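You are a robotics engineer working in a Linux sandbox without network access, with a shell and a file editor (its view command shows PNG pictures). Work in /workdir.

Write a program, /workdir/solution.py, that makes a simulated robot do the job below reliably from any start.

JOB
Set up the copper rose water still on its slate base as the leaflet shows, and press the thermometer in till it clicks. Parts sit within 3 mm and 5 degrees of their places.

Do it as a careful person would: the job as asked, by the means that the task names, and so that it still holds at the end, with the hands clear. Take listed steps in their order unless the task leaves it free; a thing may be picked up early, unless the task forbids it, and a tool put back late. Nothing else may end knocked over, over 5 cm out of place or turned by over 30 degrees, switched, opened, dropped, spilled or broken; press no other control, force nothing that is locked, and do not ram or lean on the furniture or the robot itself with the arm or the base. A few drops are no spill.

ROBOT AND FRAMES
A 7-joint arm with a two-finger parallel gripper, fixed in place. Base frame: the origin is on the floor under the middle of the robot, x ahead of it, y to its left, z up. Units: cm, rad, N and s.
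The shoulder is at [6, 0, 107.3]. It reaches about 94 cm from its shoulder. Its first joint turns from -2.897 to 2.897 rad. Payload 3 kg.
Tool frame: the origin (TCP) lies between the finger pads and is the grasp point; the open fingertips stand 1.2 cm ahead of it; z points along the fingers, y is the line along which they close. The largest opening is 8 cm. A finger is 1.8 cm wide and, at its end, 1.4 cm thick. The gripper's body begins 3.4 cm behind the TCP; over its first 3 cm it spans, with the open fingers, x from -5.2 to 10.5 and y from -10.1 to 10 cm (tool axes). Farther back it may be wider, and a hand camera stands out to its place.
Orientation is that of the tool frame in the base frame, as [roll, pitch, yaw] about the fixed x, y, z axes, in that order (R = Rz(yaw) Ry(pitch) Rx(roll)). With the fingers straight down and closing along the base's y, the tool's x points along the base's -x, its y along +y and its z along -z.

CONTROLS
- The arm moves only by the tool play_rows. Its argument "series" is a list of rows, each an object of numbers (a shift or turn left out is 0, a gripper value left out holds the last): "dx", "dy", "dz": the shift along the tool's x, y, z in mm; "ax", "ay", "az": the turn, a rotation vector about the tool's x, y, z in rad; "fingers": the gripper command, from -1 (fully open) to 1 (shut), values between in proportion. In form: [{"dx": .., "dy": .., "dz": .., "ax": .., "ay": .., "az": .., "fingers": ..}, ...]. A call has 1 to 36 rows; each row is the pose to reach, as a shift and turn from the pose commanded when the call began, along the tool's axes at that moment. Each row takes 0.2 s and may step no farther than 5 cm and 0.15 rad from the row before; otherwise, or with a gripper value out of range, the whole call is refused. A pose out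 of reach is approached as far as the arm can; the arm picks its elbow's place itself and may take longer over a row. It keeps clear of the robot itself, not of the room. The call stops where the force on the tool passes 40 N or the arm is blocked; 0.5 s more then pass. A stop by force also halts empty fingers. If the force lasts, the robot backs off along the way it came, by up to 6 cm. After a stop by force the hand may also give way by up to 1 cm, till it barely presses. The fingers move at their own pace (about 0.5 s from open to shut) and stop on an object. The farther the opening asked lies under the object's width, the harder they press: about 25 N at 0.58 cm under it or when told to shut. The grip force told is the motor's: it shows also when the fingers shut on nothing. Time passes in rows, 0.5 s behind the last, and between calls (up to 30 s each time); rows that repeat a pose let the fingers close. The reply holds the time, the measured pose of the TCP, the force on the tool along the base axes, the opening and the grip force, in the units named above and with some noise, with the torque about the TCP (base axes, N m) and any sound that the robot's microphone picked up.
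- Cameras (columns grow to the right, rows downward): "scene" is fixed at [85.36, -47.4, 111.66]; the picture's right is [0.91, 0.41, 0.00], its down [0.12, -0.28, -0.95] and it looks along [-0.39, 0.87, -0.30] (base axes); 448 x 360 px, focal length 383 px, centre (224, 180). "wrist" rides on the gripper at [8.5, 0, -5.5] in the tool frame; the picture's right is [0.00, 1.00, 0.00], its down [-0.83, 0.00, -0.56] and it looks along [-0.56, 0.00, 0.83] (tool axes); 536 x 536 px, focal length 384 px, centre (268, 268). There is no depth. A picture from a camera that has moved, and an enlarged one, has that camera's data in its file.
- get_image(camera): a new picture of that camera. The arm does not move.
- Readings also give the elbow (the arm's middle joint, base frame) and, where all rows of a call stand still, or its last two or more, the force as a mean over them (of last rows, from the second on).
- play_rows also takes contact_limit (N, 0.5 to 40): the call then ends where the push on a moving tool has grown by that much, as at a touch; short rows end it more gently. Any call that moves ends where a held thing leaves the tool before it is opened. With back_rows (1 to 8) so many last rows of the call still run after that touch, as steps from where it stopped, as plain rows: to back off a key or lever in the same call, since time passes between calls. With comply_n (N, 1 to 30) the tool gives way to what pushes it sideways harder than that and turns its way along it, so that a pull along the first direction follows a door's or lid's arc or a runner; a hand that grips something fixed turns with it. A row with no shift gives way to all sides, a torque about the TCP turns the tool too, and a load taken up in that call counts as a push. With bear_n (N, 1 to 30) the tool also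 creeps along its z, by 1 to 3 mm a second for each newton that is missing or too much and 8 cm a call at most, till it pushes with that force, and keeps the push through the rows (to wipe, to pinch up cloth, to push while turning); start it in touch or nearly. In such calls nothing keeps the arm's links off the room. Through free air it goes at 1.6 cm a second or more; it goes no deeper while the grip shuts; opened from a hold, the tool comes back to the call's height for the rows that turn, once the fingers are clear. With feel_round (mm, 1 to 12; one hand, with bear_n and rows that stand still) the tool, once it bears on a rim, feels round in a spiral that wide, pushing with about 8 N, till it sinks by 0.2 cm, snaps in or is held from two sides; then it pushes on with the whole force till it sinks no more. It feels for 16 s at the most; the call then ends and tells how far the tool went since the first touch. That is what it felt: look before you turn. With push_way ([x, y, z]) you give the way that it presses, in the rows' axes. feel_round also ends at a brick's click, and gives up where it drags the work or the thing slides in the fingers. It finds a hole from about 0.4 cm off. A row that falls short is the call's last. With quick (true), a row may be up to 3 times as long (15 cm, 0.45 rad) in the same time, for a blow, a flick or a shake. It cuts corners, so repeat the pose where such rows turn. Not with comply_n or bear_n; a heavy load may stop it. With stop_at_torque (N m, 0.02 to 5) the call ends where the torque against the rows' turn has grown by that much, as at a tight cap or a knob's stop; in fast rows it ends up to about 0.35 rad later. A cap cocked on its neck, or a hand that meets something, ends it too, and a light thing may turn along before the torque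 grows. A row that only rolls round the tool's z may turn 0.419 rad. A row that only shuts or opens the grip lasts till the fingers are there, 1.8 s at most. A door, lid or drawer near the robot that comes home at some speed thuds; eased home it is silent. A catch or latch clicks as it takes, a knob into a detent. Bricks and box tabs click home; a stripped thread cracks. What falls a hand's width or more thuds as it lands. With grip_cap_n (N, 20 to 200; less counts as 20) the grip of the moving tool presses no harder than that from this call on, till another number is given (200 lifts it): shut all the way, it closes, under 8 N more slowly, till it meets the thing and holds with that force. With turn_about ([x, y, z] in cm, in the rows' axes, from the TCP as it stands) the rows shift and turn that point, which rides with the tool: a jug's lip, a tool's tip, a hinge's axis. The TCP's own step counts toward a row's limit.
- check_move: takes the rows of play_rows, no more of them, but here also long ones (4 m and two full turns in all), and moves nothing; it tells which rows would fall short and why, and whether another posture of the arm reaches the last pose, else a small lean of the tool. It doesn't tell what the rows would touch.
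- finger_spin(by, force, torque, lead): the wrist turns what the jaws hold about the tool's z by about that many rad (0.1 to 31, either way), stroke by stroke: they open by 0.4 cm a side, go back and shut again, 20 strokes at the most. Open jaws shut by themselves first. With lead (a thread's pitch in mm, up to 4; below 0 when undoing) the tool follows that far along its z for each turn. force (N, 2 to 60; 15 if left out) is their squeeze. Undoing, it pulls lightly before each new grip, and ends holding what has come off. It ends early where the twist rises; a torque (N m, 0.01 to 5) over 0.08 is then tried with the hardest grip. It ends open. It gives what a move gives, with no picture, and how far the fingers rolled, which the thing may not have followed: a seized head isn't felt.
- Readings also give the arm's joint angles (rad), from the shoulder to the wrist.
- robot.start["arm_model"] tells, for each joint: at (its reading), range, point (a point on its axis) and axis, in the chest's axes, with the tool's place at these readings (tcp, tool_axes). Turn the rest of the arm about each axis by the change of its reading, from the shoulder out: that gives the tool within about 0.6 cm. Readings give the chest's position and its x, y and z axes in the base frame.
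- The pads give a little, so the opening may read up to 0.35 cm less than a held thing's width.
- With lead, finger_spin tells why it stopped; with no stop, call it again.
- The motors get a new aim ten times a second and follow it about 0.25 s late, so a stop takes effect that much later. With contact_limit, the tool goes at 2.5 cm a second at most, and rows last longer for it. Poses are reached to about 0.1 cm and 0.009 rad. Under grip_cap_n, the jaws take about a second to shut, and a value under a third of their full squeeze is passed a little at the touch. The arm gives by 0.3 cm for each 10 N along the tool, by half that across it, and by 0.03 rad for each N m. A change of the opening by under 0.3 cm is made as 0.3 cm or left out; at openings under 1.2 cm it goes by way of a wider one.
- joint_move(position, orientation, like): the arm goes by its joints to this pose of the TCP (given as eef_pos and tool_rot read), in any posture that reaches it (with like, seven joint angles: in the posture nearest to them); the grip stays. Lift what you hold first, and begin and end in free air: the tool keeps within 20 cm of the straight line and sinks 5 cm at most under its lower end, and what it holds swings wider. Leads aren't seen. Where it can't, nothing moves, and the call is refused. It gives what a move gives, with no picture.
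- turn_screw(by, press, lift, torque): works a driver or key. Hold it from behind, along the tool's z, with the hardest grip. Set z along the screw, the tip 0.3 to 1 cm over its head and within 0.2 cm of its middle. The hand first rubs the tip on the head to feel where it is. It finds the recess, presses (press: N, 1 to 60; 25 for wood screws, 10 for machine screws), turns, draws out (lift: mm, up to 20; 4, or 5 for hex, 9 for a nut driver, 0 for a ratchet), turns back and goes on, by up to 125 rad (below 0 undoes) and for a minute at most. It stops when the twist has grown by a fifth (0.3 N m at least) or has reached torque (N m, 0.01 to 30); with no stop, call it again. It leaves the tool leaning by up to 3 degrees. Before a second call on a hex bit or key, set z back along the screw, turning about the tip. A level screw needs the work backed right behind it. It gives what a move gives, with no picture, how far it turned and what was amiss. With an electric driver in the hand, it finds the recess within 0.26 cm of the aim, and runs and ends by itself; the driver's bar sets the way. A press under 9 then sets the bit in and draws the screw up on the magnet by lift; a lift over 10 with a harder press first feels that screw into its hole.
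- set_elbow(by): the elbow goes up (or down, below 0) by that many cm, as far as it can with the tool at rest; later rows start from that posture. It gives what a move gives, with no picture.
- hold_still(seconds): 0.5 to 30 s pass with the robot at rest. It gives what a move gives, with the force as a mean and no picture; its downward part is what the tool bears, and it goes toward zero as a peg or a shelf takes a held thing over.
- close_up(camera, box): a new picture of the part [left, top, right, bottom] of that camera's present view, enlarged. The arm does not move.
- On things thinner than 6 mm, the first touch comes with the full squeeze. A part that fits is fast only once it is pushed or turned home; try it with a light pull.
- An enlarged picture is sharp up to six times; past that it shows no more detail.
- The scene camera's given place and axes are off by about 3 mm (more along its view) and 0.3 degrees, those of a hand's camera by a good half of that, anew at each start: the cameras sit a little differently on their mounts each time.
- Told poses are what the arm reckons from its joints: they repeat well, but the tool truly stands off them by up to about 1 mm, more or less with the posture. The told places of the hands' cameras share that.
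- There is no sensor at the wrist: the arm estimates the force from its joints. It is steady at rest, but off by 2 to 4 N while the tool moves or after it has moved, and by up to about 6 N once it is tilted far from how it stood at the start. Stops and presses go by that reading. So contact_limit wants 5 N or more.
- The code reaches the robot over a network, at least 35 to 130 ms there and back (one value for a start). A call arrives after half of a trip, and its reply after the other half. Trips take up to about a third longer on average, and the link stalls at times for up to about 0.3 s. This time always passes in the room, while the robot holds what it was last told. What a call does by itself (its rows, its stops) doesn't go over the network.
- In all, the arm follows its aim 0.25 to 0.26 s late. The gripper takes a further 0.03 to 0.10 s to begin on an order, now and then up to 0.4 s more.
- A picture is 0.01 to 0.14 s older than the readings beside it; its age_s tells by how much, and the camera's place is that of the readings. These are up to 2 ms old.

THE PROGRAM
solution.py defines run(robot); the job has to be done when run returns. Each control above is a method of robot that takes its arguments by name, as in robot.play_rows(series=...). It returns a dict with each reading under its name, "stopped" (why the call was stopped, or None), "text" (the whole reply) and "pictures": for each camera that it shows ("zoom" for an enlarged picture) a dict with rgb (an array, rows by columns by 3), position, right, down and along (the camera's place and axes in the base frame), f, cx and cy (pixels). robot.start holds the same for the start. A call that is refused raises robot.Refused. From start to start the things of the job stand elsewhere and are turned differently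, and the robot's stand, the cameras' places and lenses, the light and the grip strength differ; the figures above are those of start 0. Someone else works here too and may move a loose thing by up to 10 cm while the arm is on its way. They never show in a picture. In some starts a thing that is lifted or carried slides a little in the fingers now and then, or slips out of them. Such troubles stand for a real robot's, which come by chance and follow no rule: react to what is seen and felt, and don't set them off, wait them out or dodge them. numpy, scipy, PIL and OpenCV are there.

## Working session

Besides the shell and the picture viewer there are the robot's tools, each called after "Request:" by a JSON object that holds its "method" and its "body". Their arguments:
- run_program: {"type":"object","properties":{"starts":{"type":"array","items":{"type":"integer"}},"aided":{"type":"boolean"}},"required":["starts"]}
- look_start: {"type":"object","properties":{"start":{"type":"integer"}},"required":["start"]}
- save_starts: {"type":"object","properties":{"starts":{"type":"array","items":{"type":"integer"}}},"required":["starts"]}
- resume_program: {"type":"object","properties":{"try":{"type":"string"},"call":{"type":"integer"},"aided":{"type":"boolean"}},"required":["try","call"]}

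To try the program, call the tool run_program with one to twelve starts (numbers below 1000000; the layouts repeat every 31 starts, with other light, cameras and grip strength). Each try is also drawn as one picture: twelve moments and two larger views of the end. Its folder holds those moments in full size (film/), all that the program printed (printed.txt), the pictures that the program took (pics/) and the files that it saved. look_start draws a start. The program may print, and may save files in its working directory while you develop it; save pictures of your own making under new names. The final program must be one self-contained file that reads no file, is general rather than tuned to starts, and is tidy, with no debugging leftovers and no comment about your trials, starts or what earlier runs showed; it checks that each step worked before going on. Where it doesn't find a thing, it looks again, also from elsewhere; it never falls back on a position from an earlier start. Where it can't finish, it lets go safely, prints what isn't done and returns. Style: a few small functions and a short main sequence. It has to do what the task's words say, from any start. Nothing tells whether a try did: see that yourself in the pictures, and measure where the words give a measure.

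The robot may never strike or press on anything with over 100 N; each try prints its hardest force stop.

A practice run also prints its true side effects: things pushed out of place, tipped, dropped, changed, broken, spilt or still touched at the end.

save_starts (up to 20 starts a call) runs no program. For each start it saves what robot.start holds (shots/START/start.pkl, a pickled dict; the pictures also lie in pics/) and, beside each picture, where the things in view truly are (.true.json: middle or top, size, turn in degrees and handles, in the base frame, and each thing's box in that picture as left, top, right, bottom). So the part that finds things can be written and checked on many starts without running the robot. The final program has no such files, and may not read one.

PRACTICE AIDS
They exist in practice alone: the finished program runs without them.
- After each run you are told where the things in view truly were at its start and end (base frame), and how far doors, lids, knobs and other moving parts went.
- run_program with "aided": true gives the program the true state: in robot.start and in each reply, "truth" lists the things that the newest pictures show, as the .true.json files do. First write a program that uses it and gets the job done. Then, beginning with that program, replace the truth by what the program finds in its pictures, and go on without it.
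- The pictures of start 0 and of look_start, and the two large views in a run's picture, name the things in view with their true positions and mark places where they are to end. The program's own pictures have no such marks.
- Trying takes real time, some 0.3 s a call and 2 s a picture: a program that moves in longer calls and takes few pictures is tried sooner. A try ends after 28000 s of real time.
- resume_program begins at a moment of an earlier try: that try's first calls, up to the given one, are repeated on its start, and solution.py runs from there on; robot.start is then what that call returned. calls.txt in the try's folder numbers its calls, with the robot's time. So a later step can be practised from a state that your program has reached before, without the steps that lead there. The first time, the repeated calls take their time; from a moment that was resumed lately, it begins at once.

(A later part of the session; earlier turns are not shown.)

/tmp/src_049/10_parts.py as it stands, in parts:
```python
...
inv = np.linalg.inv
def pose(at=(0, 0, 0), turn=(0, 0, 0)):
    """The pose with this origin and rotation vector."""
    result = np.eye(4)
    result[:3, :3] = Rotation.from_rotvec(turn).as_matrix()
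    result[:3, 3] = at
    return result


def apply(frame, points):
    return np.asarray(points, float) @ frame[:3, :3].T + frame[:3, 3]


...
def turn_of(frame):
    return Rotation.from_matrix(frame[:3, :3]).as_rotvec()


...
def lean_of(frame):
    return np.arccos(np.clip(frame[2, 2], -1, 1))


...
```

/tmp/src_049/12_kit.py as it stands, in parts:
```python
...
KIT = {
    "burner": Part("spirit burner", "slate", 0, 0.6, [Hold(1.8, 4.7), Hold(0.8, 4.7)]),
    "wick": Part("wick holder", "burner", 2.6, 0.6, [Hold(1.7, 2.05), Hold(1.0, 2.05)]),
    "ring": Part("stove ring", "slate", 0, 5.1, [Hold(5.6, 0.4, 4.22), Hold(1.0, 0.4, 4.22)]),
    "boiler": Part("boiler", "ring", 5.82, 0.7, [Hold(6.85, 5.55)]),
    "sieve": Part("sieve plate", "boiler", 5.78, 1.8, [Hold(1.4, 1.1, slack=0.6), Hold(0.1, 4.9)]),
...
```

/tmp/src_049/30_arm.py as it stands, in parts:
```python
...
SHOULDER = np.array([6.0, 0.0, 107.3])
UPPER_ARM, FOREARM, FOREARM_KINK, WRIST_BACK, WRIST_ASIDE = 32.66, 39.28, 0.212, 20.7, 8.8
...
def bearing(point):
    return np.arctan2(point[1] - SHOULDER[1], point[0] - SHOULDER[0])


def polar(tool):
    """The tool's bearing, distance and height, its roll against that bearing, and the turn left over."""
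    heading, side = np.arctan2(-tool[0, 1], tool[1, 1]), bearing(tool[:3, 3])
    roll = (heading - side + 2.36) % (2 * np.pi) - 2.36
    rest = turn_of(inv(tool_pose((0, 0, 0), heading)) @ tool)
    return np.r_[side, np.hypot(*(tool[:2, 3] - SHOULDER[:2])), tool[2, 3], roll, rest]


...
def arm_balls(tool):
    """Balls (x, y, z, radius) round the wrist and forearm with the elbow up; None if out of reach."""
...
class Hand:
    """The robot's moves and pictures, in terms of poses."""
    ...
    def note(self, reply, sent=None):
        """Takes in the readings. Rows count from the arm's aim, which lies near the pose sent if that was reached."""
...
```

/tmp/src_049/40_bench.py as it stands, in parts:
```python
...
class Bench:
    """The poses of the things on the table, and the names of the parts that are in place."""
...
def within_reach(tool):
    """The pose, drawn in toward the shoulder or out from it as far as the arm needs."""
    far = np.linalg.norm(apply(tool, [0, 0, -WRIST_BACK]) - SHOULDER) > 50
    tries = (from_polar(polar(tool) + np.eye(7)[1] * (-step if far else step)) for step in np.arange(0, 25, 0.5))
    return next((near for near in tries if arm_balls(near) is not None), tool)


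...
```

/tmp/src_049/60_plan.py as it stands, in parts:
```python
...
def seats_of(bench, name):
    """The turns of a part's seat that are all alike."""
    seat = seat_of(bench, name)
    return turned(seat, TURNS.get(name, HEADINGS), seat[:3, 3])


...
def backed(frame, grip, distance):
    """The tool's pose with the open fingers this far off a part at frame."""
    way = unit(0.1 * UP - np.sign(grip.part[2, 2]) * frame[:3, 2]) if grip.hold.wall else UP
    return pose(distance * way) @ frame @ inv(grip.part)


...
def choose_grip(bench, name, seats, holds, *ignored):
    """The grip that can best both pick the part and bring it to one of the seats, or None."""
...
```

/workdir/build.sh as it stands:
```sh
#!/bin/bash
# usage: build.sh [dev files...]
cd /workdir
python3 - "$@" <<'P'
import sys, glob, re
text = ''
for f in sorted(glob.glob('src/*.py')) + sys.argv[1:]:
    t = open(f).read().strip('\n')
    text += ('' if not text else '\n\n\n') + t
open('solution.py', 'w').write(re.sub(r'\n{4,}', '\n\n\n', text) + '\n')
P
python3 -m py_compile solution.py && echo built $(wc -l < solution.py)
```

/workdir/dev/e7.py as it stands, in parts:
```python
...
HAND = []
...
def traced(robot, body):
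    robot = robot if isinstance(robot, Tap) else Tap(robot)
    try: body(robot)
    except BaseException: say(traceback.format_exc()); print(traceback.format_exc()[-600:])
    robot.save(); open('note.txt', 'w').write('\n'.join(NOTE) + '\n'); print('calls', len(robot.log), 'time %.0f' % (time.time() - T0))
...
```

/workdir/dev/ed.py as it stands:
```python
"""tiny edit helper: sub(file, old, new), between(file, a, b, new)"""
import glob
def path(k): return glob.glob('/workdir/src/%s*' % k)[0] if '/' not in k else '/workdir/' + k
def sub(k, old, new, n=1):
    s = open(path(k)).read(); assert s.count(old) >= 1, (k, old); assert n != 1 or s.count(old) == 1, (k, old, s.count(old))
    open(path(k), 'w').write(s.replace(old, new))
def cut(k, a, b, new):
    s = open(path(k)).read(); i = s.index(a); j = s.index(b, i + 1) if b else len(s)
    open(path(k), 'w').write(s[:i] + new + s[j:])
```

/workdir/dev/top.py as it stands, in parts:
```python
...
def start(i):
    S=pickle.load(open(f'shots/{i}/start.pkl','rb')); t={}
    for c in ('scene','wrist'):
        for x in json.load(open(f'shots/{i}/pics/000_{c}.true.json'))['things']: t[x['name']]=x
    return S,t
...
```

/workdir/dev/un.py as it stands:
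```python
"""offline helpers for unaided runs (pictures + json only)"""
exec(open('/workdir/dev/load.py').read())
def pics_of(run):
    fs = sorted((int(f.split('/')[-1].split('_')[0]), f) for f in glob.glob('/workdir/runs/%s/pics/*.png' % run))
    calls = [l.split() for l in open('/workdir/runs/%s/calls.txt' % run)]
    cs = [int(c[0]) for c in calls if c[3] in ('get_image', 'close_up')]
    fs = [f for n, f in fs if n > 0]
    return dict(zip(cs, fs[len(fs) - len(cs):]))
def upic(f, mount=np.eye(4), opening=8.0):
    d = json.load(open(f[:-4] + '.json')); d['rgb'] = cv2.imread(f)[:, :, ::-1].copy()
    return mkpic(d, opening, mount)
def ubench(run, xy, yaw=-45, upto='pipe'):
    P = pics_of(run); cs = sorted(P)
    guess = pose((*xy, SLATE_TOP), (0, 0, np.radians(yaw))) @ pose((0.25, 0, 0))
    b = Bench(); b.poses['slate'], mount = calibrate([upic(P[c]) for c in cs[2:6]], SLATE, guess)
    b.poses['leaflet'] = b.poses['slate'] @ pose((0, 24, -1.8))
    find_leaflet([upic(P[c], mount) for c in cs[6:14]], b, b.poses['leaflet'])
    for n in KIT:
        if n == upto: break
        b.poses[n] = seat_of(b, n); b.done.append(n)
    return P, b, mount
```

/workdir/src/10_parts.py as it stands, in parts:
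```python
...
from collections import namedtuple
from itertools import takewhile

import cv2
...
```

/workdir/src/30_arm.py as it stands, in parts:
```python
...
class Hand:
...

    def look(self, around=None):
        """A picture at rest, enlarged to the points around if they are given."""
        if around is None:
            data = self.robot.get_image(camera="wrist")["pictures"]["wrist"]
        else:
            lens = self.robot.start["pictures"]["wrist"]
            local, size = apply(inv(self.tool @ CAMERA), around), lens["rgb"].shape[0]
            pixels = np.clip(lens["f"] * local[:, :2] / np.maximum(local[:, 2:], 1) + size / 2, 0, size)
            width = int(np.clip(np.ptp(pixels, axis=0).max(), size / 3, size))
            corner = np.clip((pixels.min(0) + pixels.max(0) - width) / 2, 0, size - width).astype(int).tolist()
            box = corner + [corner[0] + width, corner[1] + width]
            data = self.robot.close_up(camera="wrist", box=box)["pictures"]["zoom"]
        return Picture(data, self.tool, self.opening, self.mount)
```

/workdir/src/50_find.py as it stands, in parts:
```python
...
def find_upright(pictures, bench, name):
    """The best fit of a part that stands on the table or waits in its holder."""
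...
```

Request:
{"method": "resume_program", "body": {"try": "049_start245", "call": 140, "aided": true}}

```text
start 245: the program ran to its end; ended at 353 s after 26 calls; force stops 0; side effects: none; picture: runs/051_start245/film.png
truly, at the start (base frame, cm): spirit burner middle [3.6, 61.1, 75.6], turned -142.0 degrees; wick holder middle [29.5, 41.6, 77.7], turned -45.0 degrees; stove ring middle [48.2, 65.6, 77.3], turned 130.0 degrees; copper boiler middle [21.2, 61.7, 77.8], turned 135.0 degrees; sieve plate middle [13.9, 53.1, 74.9], turned -113.0 degrees; copper column middle [40.7, 75.3, 77.1], turned -159.0 degrees; petal basket middle [21.7, 76.4, 76.8], turned -46.0 degrees; copper helmet middle [5.3, 72.4, 77.1], turned 170.0 degrees; rose water bottle middle [58.5, 11.1, 77.4], turned -163.0 degrees; steel funnel middle [22.5, 46.6, 76.0], turned -81.0 degrees; tripod middle [76.2, 33.9, 80.2], turned 142.0 degrees; cooler pot middle [57.9, 25.0, 77.9], turned 30.0 degrees; cooling coil middle [42.6, 23.2, 79.7], turned -129.0 degrees; cooler lid middle [69.2, 45.7, 75.1], turned -128.0 degrees; swan neck pipe middle [37.0, 42.7, 78.5], turned -45.0 degrees; dial thermometer middle [51.4, 18.5, 75.3], turned -134.0 degrees
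truly, at the end (base frame, cm): stove ring middle [39.0, 55.4, 79.1], turned 133.0 degrees; copper boiler middle [39.0, 55.4, 85.4], turned 119.0 degrees; copper column middle [40.3, 84.2, 77.1], turned -161.0 degrees; petal basket middle [21.7, 76.4, 76.8], turned -46.0 degrees; copper helmet middle [5.3, 72.4, 77.1], turned 170.0 degrees; rose water bottle middle [58.5, 11.1, 77.4], turned -163.0 degrees; steel funnel middle [22.5, 46.6, 76.0], turned -81.0 degrees; tripod middle [76.2, 33.9, 80.2], turned 142.0 degrees; cooler pot middle [57.9, 25.0, 77.9], turned 30.0 degrees; cooling coil middle [42.6, 23.2, 79.7], turned -129.0 degrees; cooler lid middle [69.2, 45.7, 75.1], turned -128.0 degrees; swan neck pipe middle [37.0, 42.7, 78.5], turned -45.0 degrees; dial thermometer middle [51.4, 18.5, 75.3], turned -134.0 degrees
Traceback (most recent call last):
  File "solution.py", line 1470, in traced
    try: body(robot)
         ~~~~^^^^^^^
  File "solution.py", line 1480, in body
    find_slate(hand, bench)
    ~~~~~~~~~~^^^^^^^^^^^^^
  File "solution.py", line 785, in find_slate
    raise Trouble("the slate is nowhere to be seen")
<run_path>.Trouble: the slate is nowhere to be seen

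calls 26 time 36
```

```bash
cd /workdir && cat dev/load.py; cat > dev/u9.py <<'P'
exec(open('/workdir/dev/un.py').read())
P, b, mount = ubench('049_start245', (44.4, 50.1), -45, 'column')
print(b.poses['slate'].round(2), b.poses['leaflet'].round(2), mount.round(3))
cs = sorted(P)
pics = [upic(P[c], mount) for c in cs[6:14]]
for n in KIT:
    if n not in b.poses:
        F, s = find_upright(pics, b, n); b.poses[n] = F; print(n, F[:3, 3].round(1), round(s, 2))
b.poses['column'] = pose((40.3, 84.2, 74))
pickle.dump((b.poses, b.done, mount), open('/tmp/b245.pkl', 'wb'))
open('dev/_state.py', 'w').write('POSES = %r\nDONE = %r\nMOUNT = %r\n' % ({k: v.tolist() for k, v in b.poses.items()}, b.done, mount.tolist()))
g = choose_grip(b, 'column', seats_of(b, 'column'), KIT['column'].holds[:1])
T = b.poses['column'] @ inv(g.part); print(T.round(2), polar(T).round(2), arm_balls(T).round(1))
print([round(np.linalg.norm(arm_balls(backed(b.poses['column'], g, d))[2, :3] - SHOULDER), 2) for d in (0, 2.5, 6)])
P
python3 dev/u9.py
```

```text
import glob as _g
for _f in sorted(_g.glob('/workdir/src/*.py')) + ['/workdir/dev/viz.py']:
    exec(compile(open(_f).read(), _f, 'exec'))
[[ 0.71  0.71  0.   44.53]
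 [-0.71  0.71  0.   49.93]
 [ 0.    0.    1.   75.8 ]
 [ 0.    0.    0.    1.  ]] [[ 0.69  0.73  0.02 58.97]
 [-0.73  0.69  0.02 66.82]
 [-0.   -0.02  1.   74.01]
 [ 0.    0.    0.    1.  ]] [[ 1.    -0.     0.    -0.064]
 [ 0.     1.    -0.001 -0.022]
 [-0.     0.001  1.    -0.145]
 [ 0.     0.     0.     1.   ]]
column [40.6 75.3 74. ] 0.6
basket [21.6 76.4 74. ] 0.53
helmet [ 5.2 72.4 74. ] 0.66
bottle [58.4 11.1 74. ] 0.62
funnel [22.5 46.6 74. ] 0.66
tripod [76.4 34.3 74. ] 0.67
pot [57.8 25.  74. ] 0.57
coil [42.6 23.2 74. ] 0.53
lid [69.1 45.7 74. ] 0.7
pipe [36.9 42.7 74.6] 0.45
thermometer [51.3 18.5 74. ] 0.57
[[ 0.24  0.93  0.29 39.85]
 [ 0.6  -0.38  0.71 83.11]
 [ 0.77  0.   -0.64 79.29]
 [ 0.    0.    0.    1.  ]] [ 1.18 89.74 79.29  3.14 -0.    0.87  0.  ] [[ 35.9  73.4  88.1   5.5]
 [ 33.9  68.4  92.6   5.5]
 [ 31.6  63.2  85.9   5.5]
 [ 24.7  66.2  86.    5.5]
 [ 21.2  58.8  91.7   4.5]
 [ 21.8  49.7  97.5   6. ]
 [ 22.7  41.3 102.6   6.5]]
[np.float64(71.52), np.float64(70.81), np.float64(69.95)]
```

```bash
cd /workdir && cat > dev/x9.py <<'P'
def body(robot):
    hand, bench = Hand(robot), Bench(); HAND[:] = [hand]
    bench.poses = {k: np.array(v) for k, v in POSES.items()}; bench.done = list(DONE); hand.mount = np.array(MOUNT)
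    step = fit_part
    for _ in range(5):
        try: step(hand, bench, 'column'); step = fit_part
        except Trouble as t:
            print('T', t, len(robot.log)); step = recover
            for e in robot.log[-4:]: print(e['n'], e['name'], e['text'][:700].replace('\n', ' | '))
        if 'column' in bench.done: break
def run(robot): traced(robot, body)
P
./build.sh dev/log.py dev/e7.py dev/_state.py dev/x9.py
```

```text
built 1492
```

Request:
{"method": "resume_program", "body": {"try": "049_start245", "call": 140, "aided": true}}

```text
start 245: the program ran to its end; ended at 284 s after 0 calls; force stops 0; side effects: none; picture: runs/052_start245/film.png
truly, at the start (base frame, cm): spirit burner middle [3.6, 61.1, 75.6], turned -142.0 degrees; wick holder middle [29.5, 41.6, 77.7], turned -45.0 degrees; stove ring middle [48.2, 65.6, 77.3], turned 130.0 degrees; copper boiler middle [21.2, 61.7, 77.8], turned 135.0 degrees; sieve plate middle [13.9, 53.1, 74.9], turned -113.0 degrees; copper column middle [40.7, 75.3, 77.1], turned -159.0 degrees; petal basket middle [21.7, 76.4, 76.8], turned -46.0 degrees; copper helmet middle [5.3, 72.4, 77.1], turned 170.0 degrees; rose water bottle middle [58.5, 11.1, 77.4], turned -163.0 degrees; steel funnel middle [22.5, 46.6, 76.0], turned -81.0 degrees; tripod middle [76.2, 33.9, 80.2], turned 142.0 degrees; cooler pot middle [57.9, 25.0, 77.9], turned 30.0 degrees; cooling coil middle [42.6, 23.2, 79.7], turned -129.0 degrees; cooler lid middle [69.2, 45.7, 75.1], turned -128.0 degrees; swan neck pipe middle [37.0, 42.7, 78.5], turned -45.0 degrees; dial thermometer middle [51.4, 18.5, 75.3], turned -134.0 degrees
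truly, at the end (base frame, cm): stove ring middle [39.0, 55.4, 79.1], turned 133.0 degrees; copper boiler middle [39.0, 55.4, 85.4], turned 119.0 degrees; sieve plate middle [39.1, 55.5, 88.3], turned -171.0 degrees; copper column middle [40.3, 84.2, 77.1], turned -161.0 degrees; petal basket middle [21.7, 76.4, 76.8], turned -46.0 degrees; copper helmet middle [5.3, 72.4, 77.1], turned 170.0 degrees; rose water bottle middle [58.5, 11.1, 77.4], turned -163.0 degrees; steel funnel middle [22.5, 46.6, 76.0], turned -81.0 degrees; tripod middle [76.2, 33.9, 80.2], turned 142.0 degrees; cooler pot middle [57.9, 25.0, 77.9], turned 30.0 degrees; cooling coil middle [42.6, 23.2, 79.7], turned -129.0 degrees; cooler lid middle [69.2, 45.7, 75.1], turned -128.0 degrees; swan neck pipe middle [37.0, 42.7, 78.5], turned -45.0 degrees; dial thermometer middle [51.4, 18.5, 75.3], turned -134.0 degrees; slate base middle [44.4, 50.1, 75.5], turned -45.0 degrees; leaflet middle [66.1, 73.4, 87.3], turned -47.0 degrees
__name__[2:]]; G[f.__name__[2:]] = lambda *a, **k: f(old, *a, **k)
                                                                 ~^^^^^^^^^^^^^^
  File "solution.py", line 1439, in w_fit_part
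    HAND[:] = [hand]; say(name, '#%d' % len(hand.robot.log), 't%.0f/%.0f' % (hand.reply['clock'], time.time() - T0)); hand.robot.log[-1].update(poses=dict(bench.poses), done=list(bench.done), mount=hand.mount); f(hand, bench, name)
                                                                                                                      ~~~~~~~~~~~~~~^^^^
IndexError: list index out of range

calls 0 time 0
```

```bash
cd /workdir && sed -i 's/^    step = fit_part$/    step = fit_part; hand.look()/' dev/x9.py && ./build.sh dev/log.py dev/e7.py dev/_state.py dev/x9.py
```

```text
built 1492
```

Request:
{"method": "resume_program", "body": {"try": "049_start245", "call": 140, "aided": true}}

```text
start 245: the program ran to its end; ended at 401 s after 56 calls; force stops 0; side effects: still boiler is still touched; picture: runs/053_start245/film.png
truly, at the start (base frame, cm): spirit burner middle [3.6, 61.1, 75.6], turned -142.0 degrees; wick holder middle [29.5, 41.6, 77.7], turned -45.0 degrees; stove ring middle [48.2, 65.6, 77.3], turned 130.0 degrees; copper boiler middle [21.2, 61.7, 77.8], turned 135.0 degrees; sieve plate middle [13.9, 53.1, 74.9], turned -113.0 degrees; copper column middle [40.7, 75.3, 77.1], turned -159.0 degrees; petal basket middle [21.7, 76.4, 76.8], turned -46.0 degrees; copper helmet middle [5.3, 72.4, 77.1], turned 170.0 degrees; rose water bottle middle [58.5, 11.1, 77.4], turned -163.0 degrees; steel funnel middle [22.5, 46.6, 76.0], turned -81.0 degrees; tripod middle [76.2, 33.9, 80.2], turned 142.0 degrees; cooler pot middle [57.9, 25.0, 77.9], turned 30.0 degrees; cooling coil middle [42.6, 23.2, 79.7], turned -129.0 degrees; cooler lid middle [69.2, 45.7, 75.1], turned -128.0 degrees; swan neck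 pipe middle [37.0, 42.7, 78.5], turned -45.0 degrees; dial thermometer middle [51.4, 18.5, 75.3], turned -134.0 degrees
truly, at the end (base frame, cm): stove ring middle [39.1, 55.2, 79.1], turned 133.0 degrees; copper boiler middle [39.1, 55.1, 85.4], turned 120.0 degrees; copper column middle [40.3, 84.2, 77.1], turned -161.0 degrees; petal basket middle [21.7, 76.4, 76.8], turned -46.0 degrees; copper helmet middle [5.3, 72.4, 77.1], turned 170.0 degrees; rose water bottle middle [58.5, 11.1, 77.4], turned -163.0 degrees; steel funnel middle [22.5, 46.6, 76.0], turned -81.0 degrees; tripod middle [76.2, 33.9, 80.2], turned 142.0 degrees; cooler pot middle [57.9, 25.0, 77.9], turned 30.0 degrees; cooling coil middle [42.6, 23.2, 79.7], turned -129.0 degrees; cooler lid middle [69.2, 45.7, 75.1], turned -128.0 degrees; swan neck pipe middle [37.0, 42.7, 78.5], turned -45.0 degrees; dial thermometer middle [51.4, 18.5, 75.3], turned -134.0 degrees; elderflower jar middle [40.7, 106.9, 81.4], turned -53.0 degrees; leaflet middle [66.1, 73.4, 87.3], turned -47.0 degrees; rose petal jar middle [33.8, 114.9, 80.5], turned -36.0 degrees
.138, -0.892, 1.188] | ft_force: [3.0, 1.7, -1.7] | ft_torque: [-0.1, 0.1, 0.16] | grip_width: 6.96 | grip_force: 0.1 | joint angles: [1.011, 1.473, 0.33, 0.684, -0.761, 0.143, -2.731] | elbow: [20.9, 28.71, 102.61] | joints allow a turn about the tool's z of: [5.585, -0.873] | the wrist leant on something, up to 36 N | chest position: [-0.03, 0.0, 107.31] | chest axes: [[1.0, 0.0, 0.0001], [0.0, 1.0, 0.0], [-0.0001, 0.0, 1.0]] | hardest press of base, trunk or arm so far: 35 N | stops so far: 2 | stopped in row 4: the arm was blocked (hand on something outside); the commanded pose is now the measured one
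T the fingers met something 56
53 play_rows clock: 398.8 | eef_pos: [39.79, 83.1, 85.3] | tool_rot: [-3.14, -0.871, 1.185] | ft_force: [3.2, 0.9, -1.4] | ft_torque: [-0.03, 0.28, 0.28] | grip_width: 6.96 | grip_force: 0.1 | joint angles: [0.955, 1.342, 0.368, 0.85, -0.897, 0.155, -2.616] | elbow: [22.4, 28.19, 106.9] | joints allow a turn about the tool's z of: [5.76, -1.047] | chest position: [-0.02, 0.0, 107.31] | chest axes: [[1.0, 0.0, 0.0], [0.0, 1.0, 0.0], [0.0, 0.0, 1.0]] | hardest press of base, trunk or arm so far: 35 N | stops so far: 2
54 close_up 2.49 times; it has an f, cx and cy of its own
55 play_rows clock: 400.4 | eef_pos: [39.71, 83.32, 82.09] | tool_rot: [-3.14, -0.874, 1.187] | ft_force: [4.1, 2.3, -1.2] | ft_torque: [-0.27, 0.42, 0.33] | grip_width: 6.96 | grip_force: 0.0 | joint angles: [0.977, 1.461, 0.386, 0.719, -0.873, 0.161, -2.672] | elbow: [21.41, 28.49, 103.2] | joints allow a turn about the tool's z of: [5.76, -1.047] | the wrist leant on something, up to 15 N | chest position: [-0.04, 0.01, 107.31] | chest axes: [[1.0, 0.0, 0.0002], [0.0, 1.0, 0.0], [-0.0002, 0.0, 1.0]] | hardest press of base, trunk or arm so far: 35 N | stops so far: 2
56 play_rows clock: 401.4 | eef_pos: [39.69, 83.38, 82.12] | tool_rot: [-3.141, -0.878, 1.189] | ft_force: [3.3, 1.8, -1.5] | ft_torque: [-0.27, 0.34, 0.29] | grip_width: 6.96 | grip_force: 0.1 | joint angles: [0.981, 1.466, 0.387, 0.709, -0.871, 0.161, -2.677] | elbow: [21.31, 28.49, 103.0] | joints allow a turn about the tool's z of: [5.76, -1.047] | the wrist leant on something, up to 24 N | chest position: [-0.02, 0.0, 107.31] | chest axes: [[1.0, 0.0, 0.0], [0.0, 1.0, 0.0], [0.0, 0.0, 1.0]] | hardest press of base, trunk or arm so far: 35 N | stops so far: 3 | stopped in row 2: the arm was blocked (hand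 on something outside); the commanded pose is now the measured one
calls 56 time 86
```

```bash
cd /workdir && cat runs/053_start245/note.txt; cat > dev/u10.py <<'P'
exec(open('/workdir/dev/un.py').read())
np.set_printoptions(precision=2, suppress=True, linewidth=200)
log = pickle.load(open('runs/053_start245/log.pkl', 'rb'))
st = pickle.load(open(sorted(glob.glob('shots/*/start.pkl'))[0], 'rb')); M = st['arm_model']; print(M)
for e in log:
    if e['name'] in ('play_rows', 'set_elbow'):
        s = e['state']; t = e['text']
        print(e['n'], e['name'], np.array(s['eef_pos']), np.array(s['joint angles']), np.array(s['elbow']), [l for l in t.split('\n') if 'leant' in l or 'stopped' in l or 'reach' in l])
P
python3 dev/u10.py
```

```text
column #1 t284/1
 plan lean 0->0 tilt 50 hold 4.9 pick 6.0 seat 1.1 0s
 see#6 0.78 d[-0.03  0.05  0.01] e[-0.03  0.05  0.01] t0/0.1
 TROUBLE#8 None
 HUNT#23 column [40.2 84.3 74. ] 0.61 e[-0.02  0.06 -0.03] t0/0.1 3s
column #25 t334/40
 plan lean 0->0 tilt 50 hold 4.9 pick 5.8 seat 1.1 0s
 see#30 0.78 d[0.   0.01 0.03] e[-0.02  0.06 -0.  ] t0/0.1
 TROUBLE#32 None
 HUNT#47 column [40.3 84.2 74. ] 0.61 e[-0.03  0.04 -0.02] t0/0.1 3s
column #49 t385/75
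 plan lean 0->0 tilt 50 hold 4.9 pick 5.8 seat 1.1 0s
 see#54 0.78 d[0.02 0.02 0.04] e[-0.01  0.05  0.02] t0/0.1
{'at': [0.12479, -0.32638, 0.00733, 2.44189, 0.00227, 1.02538, 0.1309], 'range': [[-2.86234, 2.86234], [-1.72788, 1.72788], [-2.86234, 2.86234], [0.10472, 3.03687], [-2.86234, 2.86234], [-0.57596, 3.12414], [-3.64774, 2.07694]], 'point': [[6.0, 0.0, 0.0], [6.0, 0.0, 0.0], [-4.05, -1.26, 29.93], [3.69, -0.23, 32.58], [40.49, 4.62, 19.74], [40.49, 4.62, 19.74], [49.23, 5.76, 9.04]], 'axis': [[0.0, 0.0, 1.0], [-0.1244, 0.9922, 0.0], [-0.3182, -0.0399, 0.9472], [-0.1313, 0.9913, -0.0024], [0.8481, 0.1111, -0.5181], [-0.1301, 0.9915, -0.0004], [0.0008, -0.0003, -1.0]], 'slides': [False, False, False, False, False, False, False], 'tcp': [49.23, 5.76, -0.96], 'tool_axes': [[-1.0, 0.0004, -0.0008], [0.0004, 1.0, -0.0003], [0.0008, -0.0003, -1.0]]}
2 play_rows [ 36.25  74.07 100.19] [ 1.28  0.85 -0.17  1.01  0.14  1.15 -0.05] [ 15.6   27.5  122.02] []
4 play_rows [39.03 81.16 89.  ] [ 1.27  1.17 -0.08  0.84 -0.56  0.7  -2.04] [ 16.09  30.7  112.01] []
5 play_rows [39.89 83.05 85.17] [ 1.01  1.32  0.25  0.88 -0.69  0.11 -2.71] [ 21.6   28.71 107.5 ] []
7 play_rows [39.85 83.25 82.3 ] [ 1.03  1.43  0.26  0.76 -0.67  0.12 -2.75] [ 20.89  28.81 103.92] ['the wrist leant on something, up to 15 N']
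8 play_rows [40.1  83.61 82.45] [ 1.03  1.46  0.28  0.69 -0.67  0.13 -2.77] [ 20.59  28.81 102.79] ['the wrist leant on something, up to 41 N', 'stopped in row 4: the arm was blocked (hand on something outside); the commanded pose is now the measured one']
9 play_rows [40.1  83.61 82.43] [ 1.03  1.46  0.28  0.69 -0.67  0.13 -2.77] [ 20.59  28.81 102.79] ['the wrist leant on something, up to 4 N']
10 play_rows [40.1  83.57 88.4 ] [ 1.    1.27  0.27  0.9  -0.7   0.13 -2.7 ] [ 21.71  28.62 109.1 ] []
11 play_rows [29.57 71.64 96.81] [ 1.31  1.03 -0.05  0.7  -0.07  1.6  -0.56] [ 14.62  30.09 116.51] []
12 play_rows [ 28.52  78.06 100.77] [ 1.39  1.03 -0.2   0.66  0.06  1.36  0.81] [ 13.2   30.49 116.5 ] []
14 play_rows [ 44.42  71.57 100.83] [ 1.04  1.02  0.03  0.67  0.09  1.35 -0.85] [ 21.59  27.11 116.81] []
16 play_rows [31.5  79.22 93.25] [ 1.45  1.04 -0.29  0.9   0.05  1.    0.78] [ 12.2   30.69 116.5 ] []
18 play_rows [37.39 74.6  93.33] [ 1.22  0.84 -0.07  1.25  0.12  0.76 -0.18] [ 16.59  27.01 122.3 ] []
20 play_rows [37.39 74.61 93.32] [ 1.22  0.84 -0.07  1.25  0.12  0.76 -0.18] [ 16.59  27.01 122.3 ] []
22 play_rows [45.12 72.68 91.64] [ 0.86  0.99  0.27  1.06  0.2   0.86 -1.09] [ 24.4   24.69 118.09] []
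24 play_rows [ 39.56  56.43 110.19] [ 1.06  0.58 -0.04  1.12  0.02  1.74 -0.01] [ 18.1   20.89 129.31] []
26 play_rows [ 36.18  74.15 100.18] [ 1.2   0.84 -0.02  1.01  0.02  1.14 -0.01] [ 16.8   27.01 122.1 ] []
28 play_rows [39.07 81.28 88.95] [ 1.22  1.18  0.02  0.82 -0.68  0.73 -2.01] [ 16.81  30.51 111.6 ] []
29 play_rows [39.89 83.19 85.33] [ 0.99  1.33  0.3   0.85 -0.79  0.14 -2.66] [ 21.93  28.5  107.09] []
31 play_rows [39.67 83.27 82.07] [ 1.01  1.44  0.31  0.74 -0.77  0.14 -2.7 ] [ 21.09  28.71 103.6 ] ['the wrist leant on something, up to 12 N']
32 play_rows [40.02 83.59 82.39] [ 1.01  1.47  0.33  0.68 -0.76  0.14 -2.73] [ 20.9   28.71 102.61] ['the wrist leant on something, up to 36 N', 'stopped in row 4: the arm was blocked (hand on something outside); the commanded pose is now the measured one']
33 play_rows [40.03 83.59 82.39] [ 1.01  1.47  0.33  0.68 -0.76  0.14 -2.73] [ 20.9   28.71 102.61] ['the wrist leant on something, up to 4 N']
34 play_rows [40.06 83.55 88.4 ] [ 0.98  1.28  0.31  0.89 -0.8   0.14 -2.66] [ 22.1   28.41 108.91] []
35 play_rows [28.56 73.87 95.29] [ 1.26  1.04  0.08  0.73 -0.13  1.48 -0.52] [ 15.1   30.09 116.3 ] []
36 play_rows [25.14 76.26 98.48] [ 1.49  0.76 -0.18  1.24 -0.13  0.96  0.95] [  9.71  27.41 124.7 ] []
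38 play_rows [45.64 67.98 98.56] [ 0.83  0.77  0.26  1.23  0.06  0.97 -0.92] [ 23.21  21.79 124.51] []
40 play_rows [31.51 79.14 93.35] [ 1.39  1.02 -0.18  0.91 -0.06  1.    0.81] [ 13.    30.41 116.92] []
42 play_rows [37.38 74.63 93.32] [ 1.13  0.84  0.05  1.25 -0.    0.76 -0.12] [ 17.99  26.51 122.2 ] []
44 play_rows [37.38 74.63 93.31] [ 1.13  0.84  0.05  1.25 -0.    0.76 -0.12] [ 17.99  26.51 122.2 ] []
46 play_rows [45.11 72.68 91.66] [ 0.79  1.    0.38  1.07  0.07  0.85 -1.04] [ 25.4   23.97 117.88] []
48 play_rows [ 39.59  56.36 110.13] [ 0.98  0.58  0.08  1.13 -0.04  1.74  0.02] [ 18.9   20.4  129.31] []
50 play_rows [ 36.19  74.13 100.26] [ 1.11  0.85  0.14  1.01 -0.11  1.14  0.05] [ 18.    26.51 122.09] []
52 play_rows [39.   81.19 89.01] [ 1.17  1.18  0.14  0.83 -0.8   0.75 -1.98] [ 17.6   30.2  111.89] []
53 play_rows [39.79 83.1  85.3 ] [ 0.95  1.34  0.37  0.85 -0.9   0.15 -2.62] [ 22.4   28.19 106.9 ] []
55 play_rows [39.71 83.32 82.09] [ 0.98  1.46  0.39  0.72 -0.87  0.16 -2.67] [ 21.41  28.49 103.2 ] ['the wrist leant on something, up to 15 N']
56 play_rows [39.69 83.38 82.12] [ 0.98  1.47  0.39  0.71 -0.87  0.16 -2.68] [ 21.31  28.49 103.  ] ['the wrist leant on something, up to 24 N', 'stopped in row 2: the arm was blocked (hand on something outside); the commanded pose is now the measured one']
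```

View /workdir/runs/053_start245/film.png

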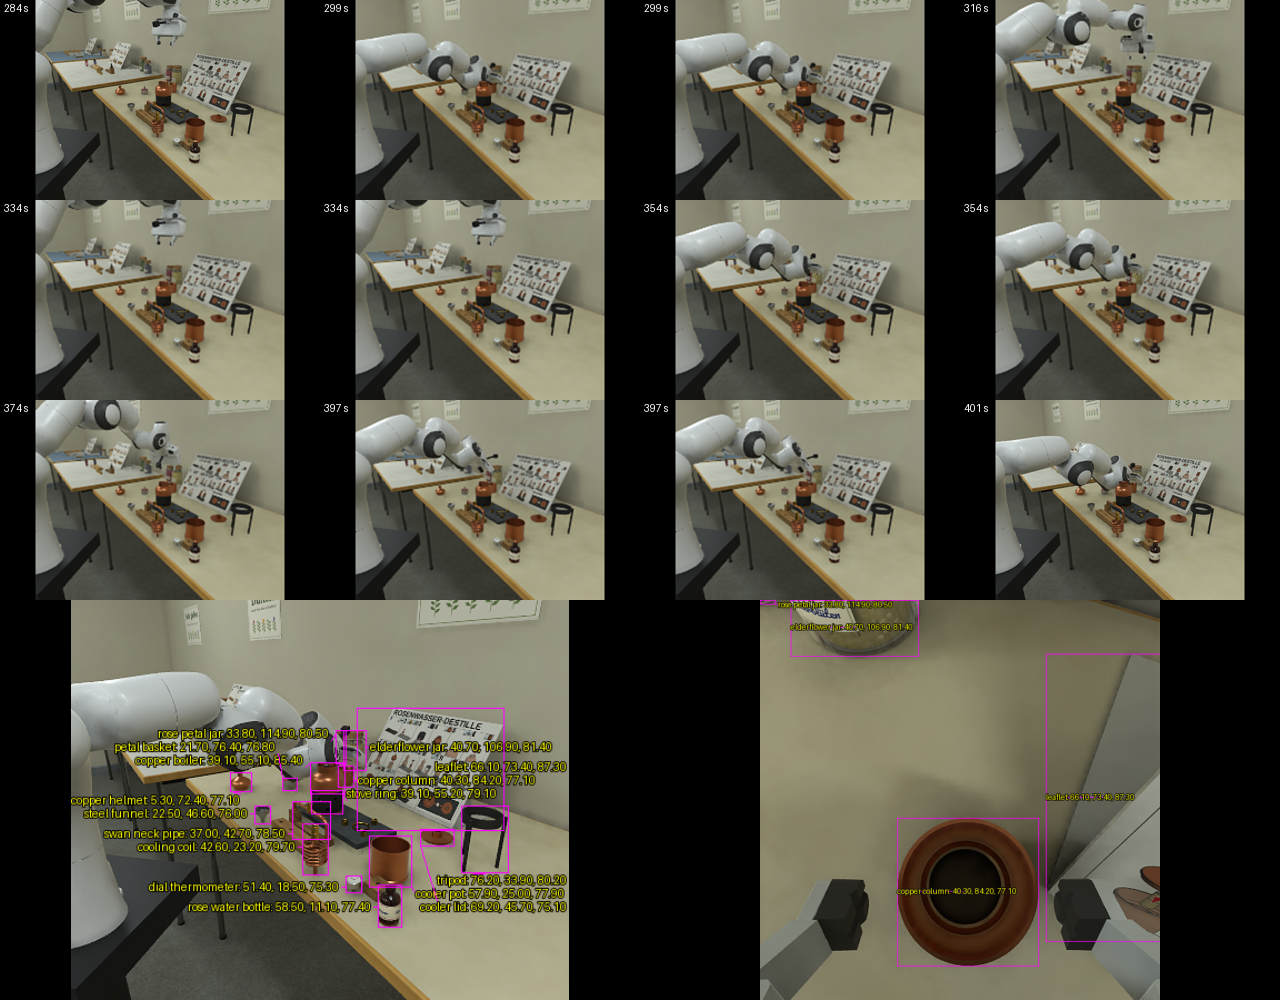

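```bash
cd /workdir && cat > dev/fk.py <<'P'
exec(open('/workdir/dev/un.py').read())
np.set_printoptions(precision=2, suppress=True, linewidth=200)
st = pickle.load(open(sorted(glob.glob('/workdir/shots/*/start.pkl'))[0], 'rb')); M = st['arm_model']
def fk(q):
    T = pose((0, 0, 107.3)); out = []
    for a, at, p, ax in zip(q, M['at'], M['point'], M['axis']):
        out.append((apply(T, p), T[:3, :3] @ ax))
        T = T @ pose(p, np.array(ax) * (a - at)) @ pose(-np.array(p))
    return out, apply(T, M['tcp'])
def tool_of(s): return pose(s['eef_pos'], Rotation.from_euler('xyz', s['tool_rot']).as_rotvec())
P
cat > dev/u11.py <<'P'
exec(open('/workdir/dev/fk.py').read())
rows = []; leant = []; after = []
for f in sorted(glob.glob('runs/0[2-5]*/log.pkl')):
    log = pickle.load(open(f, 'rb'))
    for i, e in enumerate(log):
        s = e['state']
        if 'leant' in e['text']: leant.append((f, e['n'], [l for l in e['text'].split('\n') if 'leant' in l]))
        if e['name'] == 'set_elbow' or (e['name'] == 'close_up' and e['tag']):
            T = tool_of(s); B = arm_balls(T); q = np.array(s['joint angles']); J, tcp = fk(q)
            if B is None: continue
            d = np.linalg.norm(J[5][0] - B[2, :3]); ax = np.degrees(np.arccos(abs(J[5][1] @ (B[3, :3] - B[2, :3]) / 7.5)))
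            (after if e['name'] == 'set_elbow' else rows).append((d, ax, np.linalg.norm(np.array(s['elbow']) - B[6, :3]), *q, np.degrees(np.pi - lean_of(T))))
print(*leant, sep='\n')
for r in (np.array(rows), np.array(after)):
    print(len(r)); print(np.percentile(np.abs(r), [50, 90, 99, 100], axis=0))
    print(r[np.argsort(-r[:, 0])[:12]])
P
python3 dev/u11.py
```

```text
('runs/053_start245/log.pkl', 7, ['the wrist leant on something, up to 15 N'])
('runs/053_start245/log.pkl', 8, ['the wrist leant on something, up to 41 N'])
('runs/053_start245/log.pkl', 9, ['the wrist leant on something, up to 4 N'])
('runs/053_start245/log.pkl', 31, ['the wrist leant on something, up to 12 N'])
('runs/053_start245/log.pkl', 32, ['the wrist leant on something, up to 36 N'])
('runs/053_start245/log.pkl', 33, ['the wrist leant on something, up to 4 N'])
('runs/053_start245/log.pkl', 55, ['the wrist leant on something, up to 15 N'])
('runs/053_start245/log.pkl', 56, ['the wrist leant on something, up to 24 N'])
1765
[[ 0.45  2.89 12.58  0.67  0.33  0.18  2.16  0.08  0.65  0.32  0.38]
 [ 1.53 10.1  13.34  1.22  0.84  0.46  2.56  0.35  1.19  1.   29.66]
 [ 6.39 42.93 16.14  1.71  1.18  0.78  2.87  0.97  1.97  2.93 59.61]
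 [10.76 75.92 28.    1.82  1.34  1.57  3.01  1.38  2.21  3.2  64.32]]
[[10.76 75.92 16.1  -0.09  0.46  0.42  2.34 -1.38  0.11 -2.04 20.58]
 [ 9.32 63.04 15.79 -0.17  0.41  0.51  2.39 -1.19  0.12 -2.22 20.17]
 [ 8.53 58.38 27.85 -1.43  0.82  1.54  2.36 -0.46  0.43 -0.78 40.16]
 [ 8.49 58.18 28.   -1.45  0.83  1.57  2.35 -0.45  0.47 -0.78 40.51]
 [ 8.46 57.05 17.45 -0.56  0.6   0.46  2.28 -0.28  0.04 -0.45 20.98]
 [ 8.17 55.3  15.22 -0.29  0.56  0.22  2.29 -0.23 -0.04 -0.15 20.64]
 [ 8.16 54.77 15.26 -0.31  0.56  0.24  2.29 -0.24 -0.03 -0.16 20.51]
 [ 8.15 55.18 15.26 -0.3   0.56  0.24  2.29 -0.2  -0.03 -0.2  20.69]
 [ 8.1  54.38 15.3  -0.3   0.56  0.24  2.3  -0.16 -0.04 -0.25 20.81]
 [ 7.86 52.98 15.38 -0.32  0.56  0.26  2.29 -0.16 -0.03 -0.24 20.57]
 [ 7.66 51.33 15.22 -0.32  0.56  0.25  2.29 -0.22 -0.01 -0.18 19.88]
 [ 7.32 49.37 15.08 -0.3   0.55  0.24  2.29 -0.14 -0.02 -0.26 20.4 ]]
445
[[ 0.89  5.9  12.94  0.68  0.39  0.43  1.84  0.16  1.34  0.5  25.61]
 [ 1.42  9.12 13.46  1.31  0.73  0.58  2.6   0.28  1.82  1.35 26.01]
 [ 1.95 13.05 14.26  1.85  1.2   0.72  2.87  0.45  2.05  3.01 34.49]
 [ 3.07 19.71 16.94  1.93  1.28  0.76  2.98  0.73  2.06  3.09 34.61]]
[[ 3.07 19.71 16.94 -0.52 -0.84  0.52  2.98  0.46  0.99  0.89  0.15]
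 [ 2.35 14.65 13.71 -0.01  0.55 -0.34  1.99 -0.69  0.1   1.1  34.49]
 [ 2.07 13.41 14.65  0.65 -0.53  0.49  2.8   0.33  0.85  0.96  0.12]
 [ 2.05 13.35 14.68  0.64 -0.53  0.51  2.8   0.33  0.85  0.97  0.11]
 [ 1.95 13.14 14.54  0.66 -0.53  0.49  2.8   0.32  0.84  0.97  0.27]
 [ 1.95 12.95 13.51 -0.01  0.72  0.33  1.54  0.04  0.52 -0.57 25.9 ]
 [ 1.92 12.79 14.15  0.41 -0.39  0.59  2.75  0.31  0.75  0.98  0.24]
 [ 1.9  12.46 14.33  0.68 -0.52  0.47  2.8   0.3   0.84  0.98  0.09]
 [ 1.9  12.7  13.92  0.36 -0.63  0.36  2.96  0.29  0.8   1.02  0.15]
 [ 1.88 12.37 13.52 -0.23  1.15 -0.51  0.91 -0.03  0.77  0.98 34.09]
 [ 1.84 11.59 13.97 -1.4  -0.41  0.53  2.77  0.29  0.75  1.    0.51]
 [ 1.78 11.75 13.59 -0.03  0.73  0.35  1.52  0.    0.53 -0.56 25.9 ]]
```

```bash
cd /workdir && cat > dev/u12.py <<'P'
exec(open('/workdir/dev/fk.py').read())
from scipy.optimize import least_squares
def fkT(q):
    T = pose((0, 0, 107.3))
    for a, at, p, ax in zip(q, M['at'], M['point'], M['axis']):
        T = T @ pose(p, np.array(ax) * (a - at)) @ pose(-np.array(p))
    E = np.eye(4); E[:3, :3] = np.array(M['tool_axes']).T; E[:3, 3] = M['tcp']
    return T @ E
def nearest(T, like):
    f = lambda q: np.r_[10 * (fkT(q) - T)[:3, 3], 300 * turn_of(inv(T) @ fkT(q)), q - like]
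    return least_squares(f, like).x
out = []
for f in sorted(glob.glob('runs/0[2-5]*/log.pkl')):
    log = pickle.load(open(f, 'rb'))
    for i, e in enumerate(log):
        s = e['state']
        if e['name'] == 'close_up' and e['tag']:
            T = tool_of(s); B = arm_balls(T); q = np.array(s['joint angles'])
            if B is None: continue
            x, y, _ = apply(inv(T), B[2, :3]); swing = (np.arctan2(-y, x) - q[6] + np.pi) % (2 * np.pi) - np.pi
            if abs(swing) * 8.8 > 2.5 and e['tag'].startswith('see'):
                T = fkT(q)
                like = np.array([bearing(B[2]), q[1], 0, q[3], q[4] + q[2] - swing, q[5], q[6] + swing]); like2 = like.copy(); like2[4] = 0
                r = nearest(T, like); r2 = nearest(T, like2)
                mid = max(np.linalg.norm((fkT(q + (r - q) * k) - T)[:3, 3]) for k in (.3, .5, .7))
                print(f[5:17], e['n'], e['tag'], 'swing %.2f' % swing, q, '->', r, 'left %.2f / %.2f' % (like[6] - r[6], like[6] - r2[6]), 'dev %.1f' % mid)
P
python3 dev/u12.py | head -60
```

```text
021_start2/l 243 see bottle swing -0.69 [-0.34  0.49  0.29  2.31 -0.12  0.03 -0.27] -> [ 0.08  0.47 -0.01  2.25  0.79  0.11 -0.99] left 0.03 / -0.29 dev 0.7
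021_start2/l 269 see bottle swing -0.75 [-0.34  0.49  0.29  2.31 -0.14  0.02 -0.25] -> [ 0.1   0.48 -0.02  2.25  0.83  0.1  -1.01] left 0.01 / -0.32 dev 0.8
021_start2/l 295 see bottle swing -0.69 [-0.35  0.49  0.29  2.31 -0.15  0.04 -0.23] -> [ 0.08  0.47 -0.01  2.25  0.76  0.11 -0.95] left 0.03 / -0.28 dev 0.7
021_start2/l 322 see bottle swing -0.75 [-0.35  0.49  0.29  2.31 -0.18  0.02 -0.21] -> [ 0.08  0.47 -0.    2.25  0.8   0.1  -0.99] left 0.03 / -0.30 dev 0.8
021_start2/l 349 see bottle swing -0.78 [-0.35  0.49  0.29  2.31 -0.21  0.02 -0.18] -> [ 0.09  0.47 -0.01  2.25  0.8   0.09 -0.98] left 0.02 / -0.31 dev 0.8
021_start2/l 376 see bottle swing -0.76 [-0.34  0.49  0.28  2.31 -0.22  0.03 -0.16] -> [ 0.09  0.48 -0.01  2.26  0.77  0.09 -0.94] left 0.02 / -0.29 dev 0.7
021_start2/l 403 see bottle swing -0.75 [-0.35  0.49  0.29  2.31 -0.22  0.04 -0.17] -> [ 0.09  0.47 -0.01  2.26  0.76  0.1  -0.94] left 0.02 / -0.29 dev 0.7
021_start2/l 430 see bottle swing -0.75 [-0.35  0.5   0.29  2.31 -0.21  0.03 -0.17] -> [ 0.08  0.48 -0.    2.25  0.78  0.1  -0.95] left 0.03 / -0.29 dev 0.8
021_start2/l 457 see bottle swing -0.61 [-0.46  0.51  0.43  2.3   0.08  0.07 -0.71] -> [ 0.1   0.47 -0.03  2.22  0.95  0.21 -1.36] left 0.04 / -0.27 dev 1.3
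021_start2/l 483 see bottle swing -0.45 [-0.22  0.48  0.21  2.31  0.12  0.04 -0.43] -> [ 0.08  0.47 -0.01  2.26  0.73  0.1  -0.91] left 0.03 / -0.27 dev 0.4
021_start2/l 509 see bottle swing -0.48 [-0.21  0.48  0.21  2.31  0.13  0.03 -0.44] -> [ 0.09  0.47 -0.02  2.26  0.77  0.09 -0.93] left 0.01 / -0.30 dev 0.4
021_start26/ 120 see sieve swing -0.30 [ 0.91  0.35  0.53  2.46 -0.45  0.41  0.06] -> [ 1.61  0.29 -0.09  2.48  0.07  0.37 -0.31] left 0.07 / 0.01 dev 1.0
021_start7/l 110 see sieve swing -0.34 [ 0.24  0.48  0.55  2.25 -0.52  0.53  0.1 ] -> [ 0.94  0.41 -0.1   2.27  0.08  0.46 -0.31] left 0.07 / 0.01 dev 1.6
021_start7/l 146 see sieve swing -1.32 [-0.09  0.46  0.42  2.34 -1.38  0.11 -2.04] -> [ 0.56  0.39  0.01  2.5   0.33 -0.11 -3.42] left 0.06 / -0.12 dev 3.0
022_start23/ 94 see basket swing -0.34 [ 0.59  0.62  0.61  1.92 -0.5   0.76  0.07] -> [ 1.3   0.52 -0.13  1.94  0.11  0.69 -0.33] left 0.05 / -0.02 dev 2.6
022_start4/l 153 see thermometer swing -0.32 [ 0.17  0.94  0.61  1.47 -0.61  0.93 -2.56] -> [ 0.73  0.82 -0.11  1.5   0.11  0.83 -2.94] left 0.06 / 0.00 dev 3.3
023_start17/ 159 see column swing 0.29 [ 1.77  0.79 -0.41  1.73 -0.34  0.35  1.23] -> [ 1.38  0.75  0.03  1.68 -0.89  0.5   1.55] left -0.03 / 0.19 dev 1.5
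023_start25/ 221 see basket swing -1.02 [-1.43  0.82  1.54  2.36 -0.46  0.43 -0.78] -> [ 0.11  0.03 -0.01  2.3   1.04  0.69 -1.81] left 0.01 / 0.00 dev 17.1
023_start3/l 147 see column swing -0.32 [ 1.01  1.29  0.41  0.88 -0.73  0.36 -2.8 ] -> [ 1.25  1.23 -0.01  0.93 -0.    0.28 -3.14] left 0.02 / 0.01 dev 1.2
046_start226 283 see bottle swing -0.31 [-1.46  1.    0.75  1.3  -0.15  1.79 -2.49] -> [-0.84  0.85 -0.18  1.28  0.41  1.85 -2.86] left 0.06 / -0.03 dev 3.6
046_start226 326 see bottle swing -0.30 [-1.45  1.    0.73  1.29 -0.14  1.8  -2.5 ] -> [-0.84  0.86 -0.17  1.27  0.41  1.86 -2.86] left 0.06 / -0.04 dev 3.4
046_start226 328 see bottle swing -0.30 [-1.45  1.    0.73  1.29 -0.14  1.79 -2.5 ] -> [-0.84  0.86 -0.17  1.28  0.42  1.85 -2.86] left 0.06 / -0.04 dev 3.4
048_start233 69 see wick swing 0.55 [ 1.16  0.32 -1.11  2.58  0.73  0.37 -0.39] -> [-0.23  0.12  0.14  2.63 -0.12  0.27  0.22] left -0.06 / -0.02 dev 3.5
053_start245 6 see column swing -0.45 [ 1.01  1.32  0.25  0.88 -0.69  0.11 -2.71] -> [ 1.18  1.28  0.    0.94  0.02  0.05 -3.16] left -0.00 / -0.01 dev 0.5
053_start245 30 see column swing -0.46 [ 0.99  1.33  0.3   0.85 -0.79  0.14 -2.66] -> [ 1.18  1.28  0.01  0.93 -0.03  0.06 -3.12] left 0.00 / 0.01 dev 0.8
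053_start245 54 see column swing -0.54 [ 0.95  1.34  0.37  0.85 -0.9   0.15 -2.62] -> [ 1.19  1.28  0.    0.94  0.02  0.05 -3.16] left -0.00 / -0.01 dev 1.2
```

```bash
cd /workdir && python3 - <<'P'
import sys; sys.path.insert(0,'dev')
from ed import *
sub('30', '''    def look(self, around=None):
''', '''    def swing_back(self, room):
        """Rolling can leave the wrist swung aside from its place in arm_balls. If by more than room, it goes back in steps."""
        joints, wrist = np.array(self.reply["joint angles"]), arm_balls(within_reach(self.tool))[2, :3]
        x, y, _ = apply(inv(self.tool), wrist)
        swing = (np.arctan2(-y, x) - joints[6] + np.pi) % (2 * np.pi) - np.pi
        change = np.array([bearing(wrist) - joints[0], 0, -joints[2], 0, joints[2] - swing, 0, swing])
        if WRIST_ASIDE * abs(swing) > room:
            place = dict(position=list(self.reply["eef_pos"]), orientation=list(self.reply["tool_rot"]))
            for like in np.linspace(joints, joints + change, int(np.abs(change).max() / 0.4) + 2)[1:]:
                with suppress(self.robot.Refused):
                    self.note(self.robot.joint_move(like=like.tolist(), **place))

    def look(self, around=None):
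''')
sub('10', 'from itertools import takewhile\n', 'from contextlib import suppress\nfrom itertools import takewhile\n')
P
grep -n "travel(" src/*.py; grep -n '"stopped"\|'"'stopped'" src/*.py
```

```text
src/40_bench.py:65:def travel(hand, bench, goal, opening=None):
src/40_bench.py:91:    travel(hand, bench, viewpoint(bench, target, distance, roll, tilt), opening=8)
src/70_handle.py:34:    travel(hand, bench, backed(frame, grip, 6), jaws(grip.hold))
src/70_handle.py:65:        travel(hand, bench, raised(seat, depth + 2.5) @ inv(grip.part))
src/70_handle.py:142:        travel(hand, bench, raised(bench.poses[hand.held], 5) @ inv(hand.grip.part))
src/70_handle.py:174:    travel(hand, bench, raised(start, 8), opening=0)
src/30_arm.py:101:        if sent is not None and not reply["stopped"] and "out of reach" not in reply["text"]:
src/30_arm.py:119:            if self.reply["stopped"] or "out of reach" in self.reply["text"]:
src/30_arm.py:120:                return not self.reply["stopped"]
src/40_bench.py:72:            raise Trouble(f"the arm was stopped on its way: {hand.reply['stopped']}")
src/70_handle.py:54:        raise Trouble(f"the lift was stopped: {hand.reply['stopped']}")
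```

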